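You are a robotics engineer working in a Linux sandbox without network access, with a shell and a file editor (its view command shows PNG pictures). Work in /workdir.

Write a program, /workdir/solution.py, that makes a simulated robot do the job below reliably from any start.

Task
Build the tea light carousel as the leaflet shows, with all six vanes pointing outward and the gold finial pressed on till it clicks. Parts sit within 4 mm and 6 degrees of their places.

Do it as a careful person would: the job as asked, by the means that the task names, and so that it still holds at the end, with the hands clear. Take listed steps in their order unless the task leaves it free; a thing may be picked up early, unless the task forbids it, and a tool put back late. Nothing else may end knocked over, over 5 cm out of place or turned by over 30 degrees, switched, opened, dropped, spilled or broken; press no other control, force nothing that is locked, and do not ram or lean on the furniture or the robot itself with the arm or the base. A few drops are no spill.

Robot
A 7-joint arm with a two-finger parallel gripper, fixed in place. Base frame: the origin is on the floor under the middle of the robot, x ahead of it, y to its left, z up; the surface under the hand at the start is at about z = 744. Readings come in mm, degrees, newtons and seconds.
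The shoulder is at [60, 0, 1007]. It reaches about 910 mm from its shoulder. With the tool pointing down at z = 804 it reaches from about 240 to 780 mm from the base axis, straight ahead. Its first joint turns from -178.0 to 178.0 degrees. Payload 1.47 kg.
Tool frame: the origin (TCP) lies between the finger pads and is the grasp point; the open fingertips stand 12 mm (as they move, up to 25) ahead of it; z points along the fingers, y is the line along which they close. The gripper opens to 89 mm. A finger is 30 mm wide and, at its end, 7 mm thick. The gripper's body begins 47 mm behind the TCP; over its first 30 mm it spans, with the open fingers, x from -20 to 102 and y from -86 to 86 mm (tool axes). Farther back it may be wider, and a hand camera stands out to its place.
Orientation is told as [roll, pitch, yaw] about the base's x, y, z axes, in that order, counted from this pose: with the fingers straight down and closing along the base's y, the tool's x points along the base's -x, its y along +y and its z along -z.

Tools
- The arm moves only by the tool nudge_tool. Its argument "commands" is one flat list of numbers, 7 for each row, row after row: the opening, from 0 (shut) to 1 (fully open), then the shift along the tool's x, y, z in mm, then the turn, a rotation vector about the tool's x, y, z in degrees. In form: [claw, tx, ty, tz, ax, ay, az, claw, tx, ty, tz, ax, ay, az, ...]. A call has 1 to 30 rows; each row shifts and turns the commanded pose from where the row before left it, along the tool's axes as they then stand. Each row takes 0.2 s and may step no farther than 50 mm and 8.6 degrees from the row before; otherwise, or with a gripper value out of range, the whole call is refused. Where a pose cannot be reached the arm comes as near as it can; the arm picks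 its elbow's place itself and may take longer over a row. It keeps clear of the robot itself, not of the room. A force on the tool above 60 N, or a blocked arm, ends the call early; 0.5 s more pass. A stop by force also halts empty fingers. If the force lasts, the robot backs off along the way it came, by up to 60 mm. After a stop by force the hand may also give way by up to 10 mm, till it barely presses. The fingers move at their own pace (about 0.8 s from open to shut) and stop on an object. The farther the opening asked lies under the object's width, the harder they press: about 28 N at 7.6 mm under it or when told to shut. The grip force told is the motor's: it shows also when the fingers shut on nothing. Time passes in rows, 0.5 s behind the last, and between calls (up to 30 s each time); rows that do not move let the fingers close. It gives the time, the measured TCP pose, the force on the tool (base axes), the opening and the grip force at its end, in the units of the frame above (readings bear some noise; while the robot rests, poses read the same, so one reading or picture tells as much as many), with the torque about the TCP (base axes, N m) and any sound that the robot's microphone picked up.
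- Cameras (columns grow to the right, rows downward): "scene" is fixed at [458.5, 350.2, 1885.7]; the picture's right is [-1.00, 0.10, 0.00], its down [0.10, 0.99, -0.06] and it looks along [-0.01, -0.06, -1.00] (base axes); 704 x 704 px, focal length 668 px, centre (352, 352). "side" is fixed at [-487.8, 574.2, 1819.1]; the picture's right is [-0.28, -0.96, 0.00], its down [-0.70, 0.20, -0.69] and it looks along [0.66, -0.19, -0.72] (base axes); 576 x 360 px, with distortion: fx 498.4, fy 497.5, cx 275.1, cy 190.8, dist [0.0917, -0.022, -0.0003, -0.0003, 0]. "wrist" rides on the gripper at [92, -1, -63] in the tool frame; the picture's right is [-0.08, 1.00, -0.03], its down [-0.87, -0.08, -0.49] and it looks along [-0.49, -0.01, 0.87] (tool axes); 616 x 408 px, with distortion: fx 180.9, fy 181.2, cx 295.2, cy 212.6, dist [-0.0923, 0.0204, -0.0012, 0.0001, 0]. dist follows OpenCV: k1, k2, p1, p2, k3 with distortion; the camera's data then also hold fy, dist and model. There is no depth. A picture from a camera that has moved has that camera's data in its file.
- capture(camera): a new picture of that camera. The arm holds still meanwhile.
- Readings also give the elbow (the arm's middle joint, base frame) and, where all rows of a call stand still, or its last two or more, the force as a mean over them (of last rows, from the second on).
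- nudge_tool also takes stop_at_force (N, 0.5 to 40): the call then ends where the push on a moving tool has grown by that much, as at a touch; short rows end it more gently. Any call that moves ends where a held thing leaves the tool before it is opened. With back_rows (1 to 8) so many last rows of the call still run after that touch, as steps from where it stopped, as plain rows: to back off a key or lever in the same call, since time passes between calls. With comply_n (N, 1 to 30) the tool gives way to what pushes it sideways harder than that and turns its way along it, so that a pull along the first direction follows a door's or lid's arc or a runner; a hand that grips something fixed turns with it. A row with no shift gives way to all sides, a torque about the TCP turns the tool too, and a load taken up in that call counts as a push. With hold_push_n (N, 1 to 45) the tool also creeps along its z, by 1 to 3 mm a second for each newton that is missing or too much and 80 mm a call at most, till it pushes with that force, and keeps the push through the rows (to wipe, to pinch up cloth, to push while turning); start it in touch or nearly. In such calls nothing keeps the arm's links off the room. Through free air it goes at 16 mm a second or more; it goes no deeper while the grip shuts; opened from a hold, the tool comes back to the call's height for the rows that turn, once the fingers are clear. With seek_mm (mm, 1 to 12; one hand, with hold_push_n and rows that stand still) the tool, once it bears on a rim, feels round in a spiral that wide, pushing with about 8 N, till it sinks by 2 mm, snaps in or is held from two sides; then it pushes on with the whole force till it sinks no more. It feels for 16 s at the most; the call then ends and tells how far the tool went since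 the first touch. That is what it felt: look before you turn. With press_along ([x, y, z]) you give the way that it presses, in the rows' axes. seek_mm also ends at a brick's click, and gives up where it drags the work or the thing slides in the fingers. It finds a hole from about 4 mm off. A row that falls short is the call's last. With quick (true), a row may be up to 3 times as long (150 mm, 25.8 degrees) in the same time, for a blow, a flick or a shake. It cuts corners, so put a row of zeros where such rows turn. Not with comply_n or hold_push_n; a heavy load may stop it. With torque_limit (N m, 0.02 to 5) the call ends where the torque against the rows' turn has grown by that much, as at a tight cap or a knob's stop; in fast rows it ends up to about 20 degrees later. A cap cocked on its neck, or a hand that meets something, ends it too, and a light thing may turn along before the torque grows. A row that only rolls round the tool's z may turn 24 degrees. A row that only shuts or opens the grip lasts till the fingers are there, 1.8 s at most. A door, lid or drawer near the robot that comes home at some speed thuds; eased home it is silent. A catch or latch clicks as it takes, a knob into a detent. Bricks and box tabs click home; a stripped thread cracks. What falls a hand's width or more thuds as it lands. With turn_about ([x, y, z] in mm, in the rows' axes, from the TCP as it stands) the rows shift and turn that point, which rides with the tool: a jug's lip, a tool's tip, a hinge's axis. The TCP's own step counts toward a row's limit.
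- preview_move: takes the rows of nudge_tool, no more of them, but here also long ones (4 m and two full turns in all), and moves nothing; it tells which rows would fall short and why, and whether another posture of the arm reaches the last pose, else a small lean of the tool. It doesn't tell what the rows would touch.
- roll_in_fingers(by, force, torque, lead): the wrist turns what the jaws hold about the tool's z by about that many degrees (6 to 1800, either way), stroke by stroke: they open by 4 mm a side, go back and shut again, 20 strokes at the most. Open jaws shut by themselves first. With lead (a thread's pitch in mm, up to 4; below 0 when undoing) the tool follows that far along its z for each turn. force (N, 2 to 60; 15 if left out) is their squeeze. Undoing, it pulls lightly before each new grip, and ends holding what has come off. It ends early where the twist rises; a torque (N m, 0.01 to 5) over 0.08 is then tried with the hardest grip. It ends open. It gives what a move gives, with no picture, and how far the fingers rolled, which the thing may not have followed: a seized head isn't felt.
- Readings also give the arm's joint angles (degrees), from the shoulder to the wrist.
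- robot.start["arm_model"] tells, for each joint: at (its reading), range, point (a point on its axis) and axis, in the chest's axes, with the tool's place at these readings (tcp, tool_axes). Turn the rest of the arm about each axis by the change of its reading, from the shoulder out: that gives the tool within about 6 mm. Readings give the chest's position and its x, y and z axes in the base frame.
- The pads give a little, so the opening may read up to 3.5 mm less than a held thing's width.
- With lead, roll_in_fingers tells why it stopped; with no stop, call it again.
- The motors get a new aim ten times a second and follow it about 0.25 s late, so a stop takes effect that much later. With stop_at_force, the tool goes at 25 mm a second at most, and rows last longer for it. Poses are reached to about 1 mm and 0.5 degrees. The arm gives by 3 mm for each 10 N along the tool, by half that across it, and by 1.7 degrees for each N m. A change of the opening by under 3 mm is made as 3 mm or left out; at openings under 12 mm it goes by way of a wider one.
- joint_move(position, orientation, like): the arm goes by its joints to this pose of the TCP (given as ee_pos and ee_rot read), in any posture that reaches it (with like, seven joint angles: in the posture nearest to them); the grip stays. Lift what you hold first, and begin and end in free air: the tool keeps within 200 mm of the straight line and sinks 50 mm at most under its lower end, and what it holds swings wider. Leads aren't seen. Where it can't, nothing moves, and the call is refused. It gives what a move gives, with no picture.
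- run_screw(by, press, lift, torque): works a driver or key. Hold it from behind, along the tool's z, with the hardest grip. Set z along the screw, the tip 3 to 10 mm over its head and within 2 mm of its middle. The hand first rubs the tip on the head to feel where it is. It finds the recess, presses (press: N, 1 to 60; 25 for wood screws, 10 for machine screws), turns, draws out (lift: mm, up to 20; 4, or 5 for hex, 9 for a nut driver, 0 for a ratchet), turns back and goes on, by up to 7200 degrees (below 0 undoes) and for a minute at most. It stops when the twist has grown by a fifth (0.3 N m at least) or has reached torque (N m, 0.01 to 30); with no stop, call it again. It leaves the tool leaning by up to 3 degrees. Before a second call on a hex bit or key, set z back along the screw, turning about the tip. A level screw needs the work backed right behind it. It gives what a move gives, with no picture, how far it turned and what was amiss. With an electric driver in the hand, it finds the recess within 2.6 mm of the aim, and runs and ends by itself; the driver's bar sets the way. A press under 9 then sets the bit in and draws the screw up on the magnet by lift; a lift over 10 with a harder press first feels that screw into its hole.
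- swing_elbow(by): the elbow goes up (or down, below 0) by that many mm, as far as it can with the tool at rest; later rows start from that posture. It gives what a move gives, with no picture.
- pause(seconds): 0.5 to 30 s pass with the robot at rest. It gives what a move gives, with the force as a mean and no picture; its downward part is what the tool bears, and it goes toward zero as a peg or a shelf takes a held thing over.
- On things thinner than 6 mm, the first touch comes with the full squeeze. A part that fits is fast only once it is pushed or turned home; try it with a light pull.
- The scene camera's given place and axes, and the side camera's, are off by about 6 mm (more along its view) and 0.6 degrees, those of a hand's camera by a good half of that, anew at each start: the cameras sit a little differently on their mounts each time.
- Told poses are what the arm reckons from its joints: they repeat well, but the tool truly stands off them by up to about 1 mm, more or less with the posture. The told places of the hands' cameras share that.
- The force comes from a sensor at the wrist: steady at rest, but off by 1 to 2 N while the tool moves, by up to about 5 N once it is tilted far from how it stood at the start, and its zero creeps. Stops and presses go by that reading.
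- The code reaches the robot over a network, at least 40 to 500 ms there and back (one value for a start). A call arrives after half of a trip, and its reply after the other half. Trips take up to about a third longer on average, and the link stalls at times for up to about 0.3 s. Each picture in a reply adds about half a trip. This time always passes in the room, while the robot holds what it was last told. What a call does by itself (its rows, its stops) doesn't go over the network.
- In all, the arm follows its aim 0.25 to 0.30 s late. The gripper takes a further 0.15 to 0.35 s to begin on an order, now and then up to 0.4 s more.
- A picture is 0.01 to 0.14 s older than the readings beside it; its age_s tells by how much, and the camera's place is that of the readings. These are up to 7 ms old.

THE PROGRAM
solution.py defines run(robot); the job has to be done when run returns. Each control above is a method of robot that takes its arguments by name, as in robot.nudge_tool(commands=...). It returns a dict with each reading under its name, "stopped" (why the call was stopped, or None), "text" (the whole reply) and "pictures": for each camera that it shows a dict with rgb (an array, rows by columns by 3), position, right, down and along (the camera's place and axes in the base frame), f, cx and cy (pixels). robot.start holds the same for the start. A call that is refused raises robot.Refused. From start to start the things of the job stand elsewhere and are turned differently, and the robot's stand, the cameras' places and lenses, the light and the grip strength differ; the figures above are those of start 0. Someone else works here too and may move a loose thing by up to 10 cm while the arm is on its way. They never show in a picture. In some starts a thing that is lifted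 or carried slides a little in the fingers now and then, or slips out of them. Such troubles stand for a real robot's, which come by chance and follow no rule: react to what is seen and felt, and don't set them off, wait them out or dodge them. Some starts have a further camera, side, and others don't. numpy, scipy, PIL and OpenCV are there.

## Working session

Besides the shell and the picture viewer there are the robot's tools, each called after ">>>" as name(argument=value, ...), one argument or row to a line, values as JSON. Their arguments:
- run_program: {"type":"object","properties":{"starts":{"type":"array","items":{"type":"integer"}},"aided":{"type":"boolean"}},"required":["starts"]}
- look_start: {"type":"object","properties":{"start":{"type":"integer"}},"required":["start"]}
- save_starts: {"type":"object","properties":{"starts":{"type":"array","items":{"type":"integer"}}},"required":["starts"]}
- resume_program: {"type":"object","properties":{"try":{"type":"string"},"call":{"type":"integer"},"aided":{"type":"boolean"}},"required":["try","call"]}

Start 0 reads:
time: 0.0
ee_pos: [380.0, 93.5, 1059.4]
ee_rot: [0.1, 0.1, -0.1]
ft_force: [0.0, 0.0, 0.0]
ft_torque: [0.0, 0.0, 0.0]
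gripper_width: 88.8
grip_force: 0.0
joint angles: [64.7, -37.2, -35.3, 127.5, -20.4, 84.6, -142.7]
elbow: [26.1, -142.0, 1266.1]
chest position: [-0.0, 0.1, 1007.0]
chest axes: [[1.0, -0.0005, 0.0], [0.0005, 1.0, 0.0], [0.0, 0.0, 1.0]]
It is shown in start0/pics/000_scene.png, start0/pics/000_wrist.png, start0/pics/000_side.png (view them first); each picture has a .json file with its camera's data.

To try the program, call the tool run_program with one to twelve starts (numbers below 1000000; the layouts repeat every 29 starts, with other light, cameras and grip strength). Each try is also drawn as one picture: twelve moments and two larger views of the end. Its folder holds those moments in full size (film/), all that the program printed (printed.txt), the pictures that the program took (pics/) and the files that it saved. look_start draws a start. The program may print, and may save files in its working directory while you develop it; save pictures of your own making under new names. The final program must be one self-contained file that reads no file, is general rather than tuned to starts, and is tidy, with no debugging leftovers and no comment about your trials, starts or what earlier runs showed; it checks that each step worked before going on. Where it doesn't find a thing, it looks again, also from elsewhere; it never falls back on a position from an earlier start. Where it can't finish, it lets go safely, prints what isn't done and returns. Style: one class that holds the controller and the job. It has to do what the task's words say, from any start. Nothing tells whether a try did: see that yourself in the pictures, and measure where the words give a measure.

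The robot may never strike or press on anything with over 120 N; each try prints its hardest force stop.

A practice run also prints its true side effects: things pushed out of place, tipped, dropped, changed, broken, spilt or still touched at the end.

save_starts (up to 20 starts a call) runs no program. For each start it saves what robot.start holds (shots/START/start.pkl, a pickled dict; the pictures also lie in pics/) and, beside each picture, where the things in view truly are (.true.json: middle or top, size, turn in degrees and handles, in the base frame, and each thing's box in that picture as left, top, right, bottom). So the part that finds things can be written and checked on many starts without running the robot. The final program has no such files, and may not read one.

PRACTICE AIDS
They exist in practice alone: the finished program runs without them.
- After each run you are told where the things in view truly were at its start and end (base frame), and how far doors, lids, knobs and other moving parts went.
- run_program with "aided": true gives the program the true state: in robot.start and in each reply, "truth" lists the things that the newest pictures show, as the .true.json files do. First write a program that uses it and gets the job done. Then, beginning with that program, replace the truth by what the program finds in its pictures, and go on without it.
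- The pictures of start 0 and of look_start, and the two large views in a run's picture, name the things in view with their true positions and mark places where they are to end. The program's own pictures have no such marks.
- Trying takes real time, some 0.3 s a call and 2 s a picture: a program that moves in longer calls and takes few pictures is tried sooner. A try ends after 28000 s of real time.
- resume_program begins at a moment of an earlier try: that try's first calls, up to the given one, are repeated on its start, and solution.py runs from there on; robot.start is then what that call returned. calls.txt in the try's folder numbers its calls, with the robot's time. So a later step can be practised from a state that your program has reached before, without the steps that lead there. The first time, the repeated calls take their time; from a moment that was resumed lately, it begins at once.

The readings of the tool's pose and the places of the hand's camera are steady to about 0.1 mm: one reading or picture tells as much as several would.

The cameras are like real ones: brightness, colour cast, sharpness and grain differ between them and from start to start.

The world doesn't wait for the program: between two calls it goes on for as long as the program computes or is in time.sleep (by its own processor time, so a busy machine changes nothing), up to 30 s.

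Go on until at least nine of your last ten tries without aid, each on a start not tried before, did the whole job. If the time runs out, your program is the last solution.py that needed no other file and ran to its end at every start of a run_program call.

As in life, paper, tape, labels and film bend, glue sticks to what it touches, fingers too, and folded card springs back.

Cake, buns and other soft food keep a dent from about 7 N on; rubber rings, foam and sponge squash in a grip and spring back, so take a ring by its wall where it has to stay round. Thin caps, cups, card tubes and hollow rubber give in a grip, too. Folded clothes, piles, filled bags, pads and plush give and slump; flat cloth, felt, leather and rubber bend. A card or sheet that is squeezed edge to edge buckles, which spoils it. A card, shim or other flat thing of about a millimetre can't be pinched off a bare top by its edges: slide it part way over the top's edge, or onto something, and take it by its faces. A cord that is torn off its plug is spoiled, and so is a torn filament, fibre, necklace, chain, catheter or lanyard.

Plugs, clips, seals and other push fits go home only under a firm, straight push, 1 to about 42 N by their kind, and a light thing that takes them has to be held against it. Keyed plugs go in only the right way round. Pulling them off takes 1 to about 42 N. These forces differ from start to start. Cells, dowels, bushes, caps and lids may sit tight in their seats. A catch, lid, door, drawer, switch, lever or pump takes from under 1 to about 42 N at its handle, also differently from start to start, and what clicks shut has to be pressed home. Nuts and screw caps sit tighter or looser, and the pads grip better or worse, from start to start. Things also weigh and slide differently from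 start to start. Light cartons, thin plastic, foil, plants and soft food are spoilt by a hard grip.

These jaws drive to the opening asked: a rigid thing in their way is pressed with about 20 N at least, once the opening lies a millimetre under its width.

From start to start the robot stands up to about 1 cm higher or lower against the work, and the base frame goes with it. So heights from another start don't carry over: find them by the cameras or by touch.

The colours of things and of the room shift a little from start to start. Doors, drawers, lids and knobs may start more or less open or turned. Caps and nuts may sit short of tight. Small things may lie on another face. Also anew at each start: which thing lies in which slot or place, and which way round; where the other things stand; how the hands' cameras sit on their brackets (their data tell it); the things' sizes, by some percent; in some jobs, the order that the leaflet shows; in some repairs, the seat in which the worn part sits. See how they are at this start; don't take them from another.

```bash
cd /workdir; ls -laR . | head -50; for f in start0/pics/*.json; do echo $f; cat $f; echo; done; nproc; python3 -c "import cv2, scipy, numpy; print(cv2.__version__, scipy.__version__, numpy.__version__)"
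```

```text
.:
total 16
drwxr-xr-x  4 agent agent 4096 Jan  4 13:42 .
drwxr-xr-x 22 root  root  4096 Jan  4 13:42 ..
drwxr-xr-x  2 agent agent 4096 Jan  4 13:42 pics
drwxr-xr-x  3 agent agent 4096 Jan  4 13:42 start0

./pics:
total 8
drwxr-xr-x 2 agent agent 4096 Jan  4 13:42 .
drwxr-xr-x 4 agent agent 4096 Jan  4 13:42 ..

./start0:
total 12
drwxr-xr-x 3 agent agent 4096 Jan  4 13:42 .
drwxr-xr-x 4 agent agent 4096 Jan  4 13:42 ..
drwxr-xr-x 2 agent agent 4096 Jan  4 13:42 pics

./start0/pics:
total 1352
drwxr-xr-x 2 agent agent   4096 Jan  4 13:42 .
drwxr-xr-x 3 agent agent   4096 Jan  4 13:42 ..
-rw-r--r-- 1 agent agent    195 Jan  1  1970 000_scene.json
-rw-r--r-- 1 agent agent 683661 Jan  1  1970 000_scene.png
-rw-r--r-- 1 agent agent    276 Jan  1  1970 000_side.json
-rw-r--r-- 1 agent agent 334334 Jan  1  1970 000_side.png
-rw-r--r-- 1 agent agent    274 Jan  1  1970 000_wrist.json
-rw-r--r-- 1 agent agent 342066 Jan  1  1970 000_wrist.png
start0/pics/000_scene.json
{"position": [458.5, 350.2, 1885.7], "right": [-0.9954, 0.0957, 0.0], "down": [0.0955, 0.9934, -0.0639], "along": [-0.0061, -0.0636, -0.998], "f": 668.0, "cx": 352.0, "cy": 352.0, "age_s": 0.115}
start0/pics/000_side.json
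{"position": [-487.8, 574.2, 1819.1], "right": [-0.2795, -0.9601, 0.0], "down": [-0.6951, 0.2024, -0.6898], "along": [0.6623, -0.1928, -0.724], "f": 498.4, "cx": 275.1, "cy": 190.8, "fy": 497.5, "dist": [0.0917, -0.022, -0.0003, -0.0003, 0], "model": "radial", "age_s": 0.115}
start0/pics/000_wrist.json
{"position": [287.8, 93.0, 1123.5], "right": [0.0784, 0.9963, 0.0349], "down": [0.8671, -0.0854, 0.4908], "along": [0.492, -0.0082, -0.8706], "f": 180.9, "cx": 295.2, "cy": 212.6, "fy": 181.2, "dist": [-0.0923, 0.0204, -0.0012, 0.0001, 0], "model": "radial", "age_s": 0.033}
2
4.12.0 1.16.1 2.3.5
```

View /workdir/start0/pics/000_scene.png

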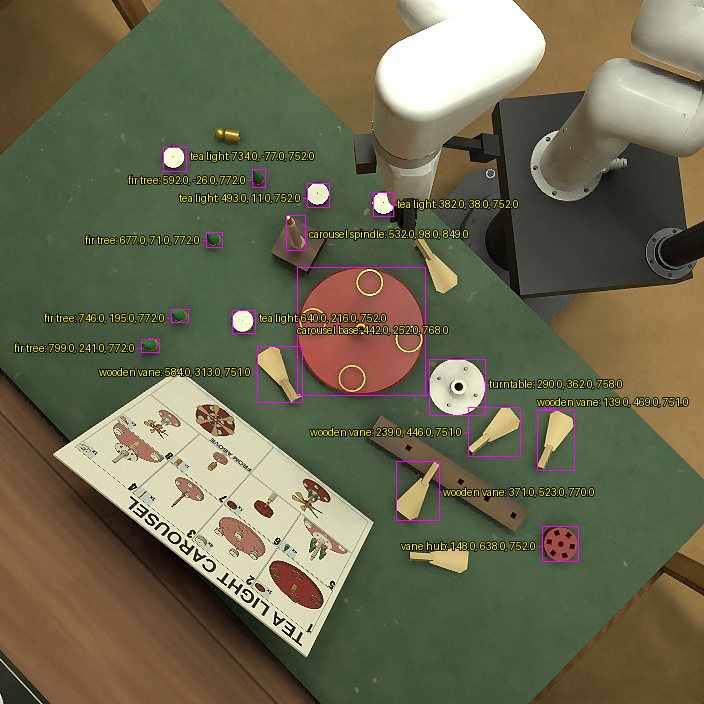

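View /workdir/start0/pics/000_wrist.png

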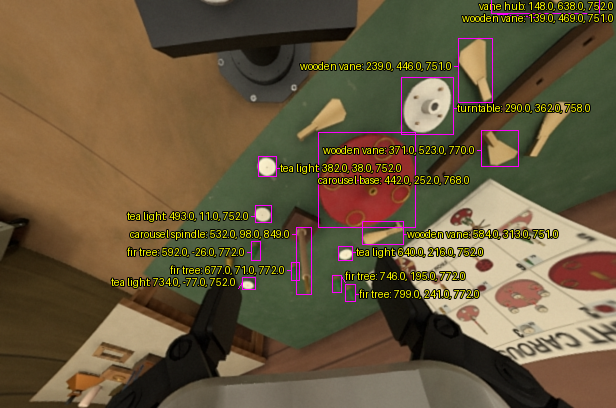

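View /workdir/start0/pics/000_side.png

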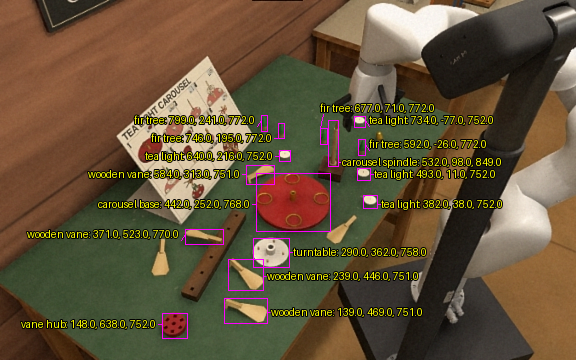

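>>> save_starts(
  starts=[0,1,2,3,4,5,6,7,8,9,10,11,12,13,14,15,16,17,18,19],
)

```text
shots/0: start.pkl, pics/000_scene.true.json, pics/000_wrist.true.json, pics/000_side.true.json
shots/1: start.pkl, pics/000_scene.true.json, pics/000_wrist.true.json, pics/000_side.true.json
shots/2: start.pkl, pics/000_scene.true.json, pics/000_wrist.true.json, pics/000_side.true.json
shots/3: start.pkl, pics/000_scene.true.json, pics/000_wrist.true.json, pics/000_side.true.json
shots/4: start.pkl, pics/000_scene.true.json, pics/000_wrist.true.json, pics/000_side.true.json
shots/5: start.pkl, pics/000_scene.true.json, pics/000_wrist.true.json, pics/000_side.true.json
shots/6: start.pkl, pics/000_scene.true.json, pics/000_wrist.true.json, pics/000_side.true.json
shots/7: start.pkl, pics/000_scene.true.json, pics/000_wrist.true.json, pics/000_side.true.json
shots/8: start.pkl, pics/000_scene.true.json, pics/000_wrist.true.json, pics/000_side.true.json
shots/9: start.pkl, pics/000_scene.true.json, pics/000_wrist.true.json, pics/000_side.true.json
shots/10: start.pkl, pics/000_scene.true.json, pics/000_wrist.true.json, pics/000_side.true.json
shots/11: start.pkl, pics/000_scene.true.json, pics/000_wrist.true.json, pics/000_side.true.json
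shots/12: start.pkl, pics/000_scene.true.json, pics/000_wrist.true.json, pics/000_side.true.json
shots/13: start.pkl, pics/000_scene.true.json, pics/000_wrist.true.json, pics/000_side.true.json
shots/14: start.pkl, pics/000_scene.true.json, pics/000_wrist.true.json, pics/000_side.true.json
shots/15: start.pkl, pics/000_scene.true.json, pics/000_wrist.true.json, pics/000_side.true.json
shots/16: start.pkl, pics/000_scene.true.json, pics/000_wrist.true.json, pics/000_side.true.json
shots/17: start.pkl, pics/000_scene.true.json, pics/000_wrist.true.json, pics/000_side.true.json
shots/18: start.pkl, pics/000_scene.true.json, pics/000_wrist.true.json, pics/000_side.true.json
shots/19: start.pkl, pics/000_scene.true.json, pics/000_wrist.true.json, pics/000_side.true.json
```

```bash
cd /workdir; ls -R shots/0 shots/1; python3 - <<'E'
import pickle, json
s=pickle.load(open('shots/0/start.pkl','rb'))
for k,v in s.items():
    if k=='pictures':
        for c,p in v.items(): print(c,{a:(b if a!='rgb' else b.shape) for a,b in p.items()})
    else: print(k,v)
print(open('shots/0/pics/000_scene.true.json').read())
E
```

```text
shots/0:
pics
start.pkl

shots/0/pics:
000_scene.json
000_scene.png
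000_scene.true.json
000_side.json
000_side.png
000_side.true.json
000_wrist.json
000_wrist.png
000_wrist.true.json

shots/1:
pics
start.pkl

shots/1/pics:
000_scene.json
000_scene.png
000_scene.true.json
000_side.json
000_side.png
000_side.true.json
000_wrist.json
000_wrist.png
000_wrist.true.json
stopped None
text time: 0.0
ee_pos: [380.0, 93.5, 1059.4]
ee_rot: [0.1, 0.1, -0.1]
ft_force: [0.0, 0.0, 0.0]
ft_torque: [0.0, 0.0, 0.0]
gripper_width: 88.8
grip_force: 0.0
joint angles: [64.7, -37.2, -35.3, 127.5, -20.4, 84.6, -142.7]
elbow: [26.1, -142.0, 1266.1]
chest position: [-0.0, 0.1, 1007.0]
chest axes: [[1.0, -0.0005, 0.0], [0.0005, 1.0, 0.0], [0.0, 0.0, 1.0]]
time 0.0
ee_pos [380.0, 93.5, 1059.4]
ee_rot [0.1, 0.1, -0.1]
ft_force [0.0, 0.0, 0.0]
ft_torque [0.0, 0.0, 0.0]
gripper_width 88.8
grip_force 0.0
joint angles [64.7, -37.2, -35.3, 127.5, -20.4, 84.6, -142.7]
elbow [26.1, -142.0, 1266.1]
chest position [-0.0, 0.1, 1007.0]
chest axes [[1.0, -0.0005, 0.0], [0.0005, 1.0, 0.0], [0.0, 0.0, 1.0]]
scene {'position': array([ 458.5,  350.2, 1885.7]), 'right': array([-0.9954,  0.0957,  0.    ]), 'down': array([ 0.0955,  0.9934, -0.0639]), 'along': array([-0.0061, -0.0636, -0.998 ]), 'f': 668.0, 'cx': 352.0, 'cy': 352.0, 'age_s': 0.115, 'rgb': (704, 704, 3)}
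wrist {'position': array([ 287.8,   93. , 1123.5]), 'right': array([0.0784, 0.9963, 0.0349]), 'down': array([ 0.8671, -0.0854,  0.4908]), 'along': array([ 0.492 , -0.0082, -0.8706]), 'f': 180.9, 'cx': 295.2, 'cy': 212.6, 'fy': 181.2, 'dist': array([-0.0923,  0.0204, -0.0012,  0.0001,  0.    ]), 'model': 'radial', 'age_s': 0.033, 'rgb': (408, 616, 3)}
side {'position': array([-487.8,  574.2, 1819.1]), 'right': array([-0.2795, -0.9601,  0.    ]), 'down': array([-0.6951,  0.2024, -0.6898]), 'along': array([ 0.6623, -0.1928, -0.724 ]), 'f': 498.4, 'cx': 275.1, 'cy': 190.8, 'fy': 497.5, 'dist': array([ 0.0917, -0.022 , -0.0003, -0.0003,  0.    ]), 'model': 'radial', 'age_s': 0.115, 'rgb': (360, 576, 3)}
arm_model {'at': [64.75, -37.15, -35.35, 127.51, -20.4, 84.57, -142.68], 'range': [[-175.0, 175.0], [-116.0, 118.0], [-175.0, 175.0], [-3.0, 181.0], [-175.0, 175.0], [-95.0, 178.0], [-175.0, 175.0]], 'point': [[60.0, 0.0, 0.0], [60.0, 0.0, 0.0], [-15.5, -160.0, 233.5], [26.5, -142.1, 259.4], [319.7, 47.0, 299.2], [319.7, 47.0, 299.2], [380.0, 93.2, 202.2]], 'axis': [[0.0, 0.0, 1.0], [-0.9044, 0.4266, 0.0], [-0.2577, -0.5462, 0.797], [-0.541, 0.765, 0.3494], [0.7919, 0.6032, -0.0946], [-0.6057, 0.7957, 0.0025], [-0.0015, 0.002, -1.0]], 'slides': [False, False, False, False, False, False, False], 'tcp': [379.8, 93.5, 52.4], 'tool_axes': [[-1.0, 0.0006, 0.0015], [0.0006, 1.0, 0.002], [-0.0015, 0.002, -1.0]]}
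{"time_s": 0.0, "things": [{"name": "carousel base", "centre": [442.0, 252.0, 768.0], "size": [216.0, 216.0, 48.0], "yaw": -61.0, "tilt": 0, "foot_top_z": [744.0, 792.0], "box": [297, 267, 425, 395]}, {"name": "tea light", "centre": [382.0, 38.0, 752.0], "size": [37.0, 37.0, 15.0], "yaw": -78.0, "tilt": 0, "foot_top_z": [744.0, 760.0], "box": [373, 192, 393, 216]}, {"name": "tea light", "centre": [493.0, 11.0, 752.0], "size": [37.0, 37.0, 15.0], "yaw": -113.0, "tilt": 0, "foot_top_z": [744.0, 760.0], "box": [307, 183, 329, 207]}, {"name": "tea light", "centre": [734.0, -77.0, 752.0], "size": [37.0, 37.0, 15.0], "yaw": -41.0, "tilt": 0, "foot_top_z": [744.0, 760.0], "box": [163, 147, 186, 171]}, {"name": "tea light", "centre": [640.0, 216.0, 752.0], "size": [37.0, 37.0, 15.0], "yaw": -46.0, "tilt": 0, "foot_top_z": [744.0, 760.0], "box": [232, 310, 255, 333]}, {"name": "carousel spindle", "centre": [532.0, 98.0, 849.0], "size": [23.0, 23.0, 198.0], "yaw": -13.0, "tilt": 0, "foot_top_z": [750.0, 948.0], "box": [286, 215, 305, 250]}, {"name": "turntable", "centre": [290.0, 362.0, 758.0], "size": [95.0, 95.0, 27.0], "yaw": -31.0, "tilt": 0, "foot_top_z": [744.0, 771.0], "box": [429, 359, 485, 415]}, {"name": "fir tree", "centre": [746.0, 195.0, 772.0], "size": [21.0, 21.0, 56.0], "yaw": -70.0, "tilt": 0, "foot_top_z": [744.0, 800.0], "box": [171, 309, 188, 322]}, {"name": "fir tree", "centre": [799.0, 241.0, 772.0], "size": [21.0, 21.0, 56.0], "yaw": 22.0, "tilt": 0, "foot_top_z": [744.0, 800.0], "box": [141, 339, 159, 352]}, {"name": "fir tree", "centre": [677.0, 71.0, 772.0], "size": [21.0, 21.0, 56.0], "yaw": -96.0, "tilt": 0, "foot_top_z": [744.0, 800.0], "box": [206, 232, 222, 247]}, {"name": "fir tree", "centre": [592.0, -26.0, 772.0], "size": [21.0, 21.0, 56.0], "yaw":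 -133.0, "tilt": 0, "foot_top_z": [744.0, 800.0], "box": [252, 169, 265, 187]}, {"name": "vane hub", "centre": [148.0, 638.0, 752.0], "size": [55.0, 56.0, 15.0], "yaw": 43.0, "tilt": 0, "foot_top_z": [744.0, 760.0], "box": [542, 526, 578, 561]}, {"name": "wooden vane", "centre": [239.0, 446.0, 751.0], "size": [102.0, 40.0, 31.0], "yaw": -147.0, "tilt": 30, "foot_top_z": [719.0, 783.0], "box": [468, 407, 520, 456]}, {"name": "wooden vane", "centre": [139.0, 469.0, 751.0], "size": [102.0, 40.0, 31.0], "yaw": -124.0, "tilt": 30, "foot_top_z": [719.0, 783.0], "box": [537, 410, 574, 470]}, {"name": "wooden vane", "centre": [584.0, 313.0, 751.0], "size": [102.0, 40.0, 31.0], "yaw": -63.0, "tilt": 30, "foot_top_z": [719.0, 783.0], "box": [257, 346, 302, 402]}, {"name": "wooden vane", "centre": [371.0, 523.0, 770.0], "size": [102.0, 40.0, 31.0], "yaw": 52.0, "tilt": 2, "foot_top_z": [753.0, 788.0], "box": [396, 461, 439, 520]}]}
```

```bash
cd /workdir; mkdir -p v; python3 - <<'E'
import pickle, json, cv2, numpy as np
ims=[]
for i in range(20):
    s=pickle.load(open(f'shots/{i}/start.pkl','rb'))
    print(i,list(s['pictures']),s['ee_pos'],s['ee_rot'],s['joint angles'],s['chest position'],{c:(p['rgb'].shape,p['f']) for c,p in s['pictures'].items()})
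    ims.append(s['pictures']['scene']['rgb'][:,:,::-1])
for k in range(5):
    cv2.imwrite(f'v/m{k}.png',np.vstack([np.hstack(ims[4*k:4*k+2]),np.hstack(ims[4*k+2:4*k+4])]))
im=ims[0][360:670,40:390]
im=cv2.resize(im,None,fx=4,fy=4,interpolation=cv2.INTER_CUBIC)
M=cv2.getRotationMatrix2D((700,620),-143,1)
cv2.imwrite('v/leaf.png',cv2.warpAffine(im,M,(1400,1240)))
E
```

```text
0 ['scene', 'wrist', 'side'] [380.0, 93.5, 1059.4] [0.1, 0.1, -0.1] [64.7, -37.2, -35.3, 127.5, -20.4, 84.6, -142.7] [-0.0, 0.1, 1007.0] {'scene': ((704, 704, 3), 668.0), 'wrist': ((408, 616, 3), 180.9), 'side': ((360, 576, 3), 498.4)}
1 ['scene', 'wrist', 'side'] [437.1, -150.7, 1069.8] [0.0, 0.1, 0.0] [-45.5, -15.1, 20.6, 114.7, 5.4, 79.7, 153.4] [-0.1, 0.1, 1006.9] {'scene': ((704, 704, 3), 561.7), 'wrist': ((408, 616, 3), 178.0), 'side': ((360, 576, 3), 355.1)}
2 ['scene', 'wrist', 'side'] [448.6, -115.5, 1024.9] [0.0, 0.0, 0.1] [-102.1, -46.5, 62.4, 119.1, 40.0, 87.6, 128.6] [-0.2, -0.0, 1006.9] {'scene': ((704, 704, 3), 507.2), 'wrist': ((408, 616, 3), 168.9), 'side': ((360, 576, 3), 488.5)}
3 ['scene', 'wrist', 'side'] [461.1, 56.0, 1000.7] [0.0, 0.0, -0.1] [88.4, -40.7, -63.4, 123.1, -36.3, 80.2, -141.0] [0.2, 0.1, 1007.0] {'scene': ((704, 704, 3), 555.6), 'wrist': ((408, 616, 3), 198.1), 'side': ((360, 576, 3), 376.7)}
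4 ['scene', 'wrist', 'side'] [210.9, 373.2, 1069.3] [0.0, 0.0, 0.2] [67.0, -14.9, 0.8, 115.6, 0.2, 79.2, -112.4] [-0.1, 0.0, 1006.9] {'scene': ((704, 704, 3), 839.0), 'wrist': ((408, 616, 3), 280.4), 'side': ((360, 576, 3), 335.8)}
5 ['scene', 'wrist', 'side'] [457.5, 70.9, 1031.5] [0.0, 0.0, -0.1] [92.4, -42.7, -61.2, 118.9, -36.5, 86.0, -137.8] [0.0, -0.0, 1006.9] {'scene': ((704, 704, 3), 556.6), 'wrist': ((408, 616, 3), 214.7), 'side': ((360, 576, 3), 472.8)}
6 ['scene', 'wrist', 'side'] [346.9, 276.7, 1010.2] [0.1, 0.0, -0.1] [44.3, -15.1, -0.4, 125.5, -0.1, 69.5, -135.9] [0.1, 0.1, 1007.2] {'scene': ((704, 704, 3), 627.2), 'wrist': ((408, 616, 3), 228.0), 'side': ((360, 576, 3), 452.9)}
7 ['scene', 'wrist', 'side'] [457.3, -74.6, 1093.6] [0.0, 0.0, 0.1] [-97.9, -43.5, 58.3, 108.3, 36.0, 96.6, 136.4] [-0.1, -0.1, 1007.0] {'scene': ((704, 704, 3), 538.0), 'wrist': ((408, 616, 3), 189.1), 'side': ((360, 576, 3), 358.8)}
8 ['scene', 'wrist', 'side'] [103.3, 372.8, 1053.3] [0.0, 0.0, 0.0] [82.8, -20.2, 0.5, 122.9, 0.2, 77.3, -96.8] [0.1, -0.2, 1007.0] {'scene': ((704, 704, 3), 621.4), 'wrist': ((408, 616, 3), 206.7), 'side': ((360, 576, 3), 305.3)}
9 ['scene', 'wrist', 'side'] [412.8, 143.5, 986.3] [-0.1, 0.0, 0.0] [71.9, -25.3, -43.4, 131.1, -18.4, 68.9, -141.8] [-0.2, 0.0, 1007.2] {'scene': ((704, 704, 3), 646.3), 'wrist': ((408, 616, 3), 169.3), 'side': ((360, 576, 3), 480.4)}
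10 ['scene', 'wrist', 'side'] [175.2, 323.1, 1086.4] [0.0, 0.0, 0.0] [66.3, -26.1, 3.1, 122.3, 1.4, 83.8, -111.1] [-0.0, 0.1, 1007.0] {'scene': ((704, 704, 3), 503.4), 'wrist': ((408, 616, 3), 160.3), 'side': ((360, 576, 3), 348.0)}
11 ['scene', 'wrist', 'side'] [461.5, -268.5, 1029.5] [0.0, 0.0, 0.0] [-32.6, 0.8, -1.2, 105.7, 0.0, 73.5, 146.2] [0.1, 0.0, 1007.1] {'scene': ((704, 704, 3), 569.6), 'wrist': ((408, 616, 3), 203.2), 'side': ((360, 576, 3), 435.4)}
12 ['scene', 'wrist', 'side'] [445.0, -126.7, 999.6] [-0.1, 0.2, 0.0] [-103.2, -46.6, 64.6, 122.5, 41.0, 83.9, 126.9] [-0.0, -0.1, 1007.0] {'scene': ((704, 704, 3), 623.1), 'wrist': ((408, 616, 3), 168.2), 'side': ((360, 576, 3), 478.9)}
13 ['scene', 'wrist', 'side'] [454.5, 280.5, 998.5] [0.0, 0.0, 0.1] [30.7, 1.6, 4.8, 109.8, -0.1, 68.6, -144.5] [-0.1, 0.1, 1007.1] {'scene': ((704, 704, 3), 631.9), 'wrist': ((408, 616, 3), 168.3), 'side': ((360, 576, 3), 407.7)}
14 ['scene', 'wrist', 'side'] [360.2, 394.3, 1088.7] [0.0, 0.0, 0.0] [52.0, 3.6, 0.8, 92.7, 0.0, 83.7, -127.2] [-0.0, -0.0, 1006.7] {'scene': ((704, 704, 3), 732.5), 'wrist': ((408, 616, 3), 234.6), 'side': ((360, 576, 3), 357.8)}
15 ['scene', 'wrist', 'side'] [266.2, -396.0, 1026.3] [0.0, 0.0, 0.1] [-61.1, -6.2, -1.3, 114.0, -0.2, 72.2, 117.6] [0.2, 0.2, 1007.0] {'scene': ((704, 704, 3), 543.0), 'wrist': ((408, 616, 3), 215.4), 'side': ((360, 576, 3), 478.9)}
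16 ['scene', 'wrist', 'side'] [462.7, 16.1, 992.8] [0.0, 0.0, 0.1] [88.9, 61.2, -116.1, 122.2, 52.1, 93.9, 138.4] [-0.0, 0.0, 1007.0] {'scene': ((704, 704, 3), 613.6), 'wrist': ((408, 616, 3), 246.7), 'side': ((360, 576, 3), 311.1)}
17 ['scene', 'wrist', 'side'] [423.7, -185.9, 1031.8] [0.0, 0.0, 0.0] [-40.2, -13.8, 11.8, 120.4, 3.0, 73.2, 150.3] [0.1, 0.1, 1007.0] {'scene': ((704, 704, 3), 897.8), 'wrist': ((408, 616, 3), 179.1), 'side': ((360, 576, 3), 335.2)}
18 ['scene', 'wrist', 'side'] [456.1, -79.0, 1062.0] [0.0, 0.0, 0.0] [-96.6, -44.2, 59.7, 113.8, 37.0, 91.9, 135.6] [-0.1, 0.2, 1007.2] {'scene': ((704, 704, 3), 578.4), 'wrist': ((408, 616, 3), 182.1), 'side': ((360, 576, 3), 349.4)}
19 ['scene', 'wrist', 'side'] [460.5, -47.2, 1003.1] [0.0, 0.0, 0.1] [-94.1, -50.7, 63.9, 122.0, 44.1, 87.3, 135.6] [0.1, 0.0, 1007.1] {'scene': ((704, 704, 3), 554.1), 'wrist': ((408, 616, 3), 167.3), 'side': ((360, 576, 3), 346.7)}
```

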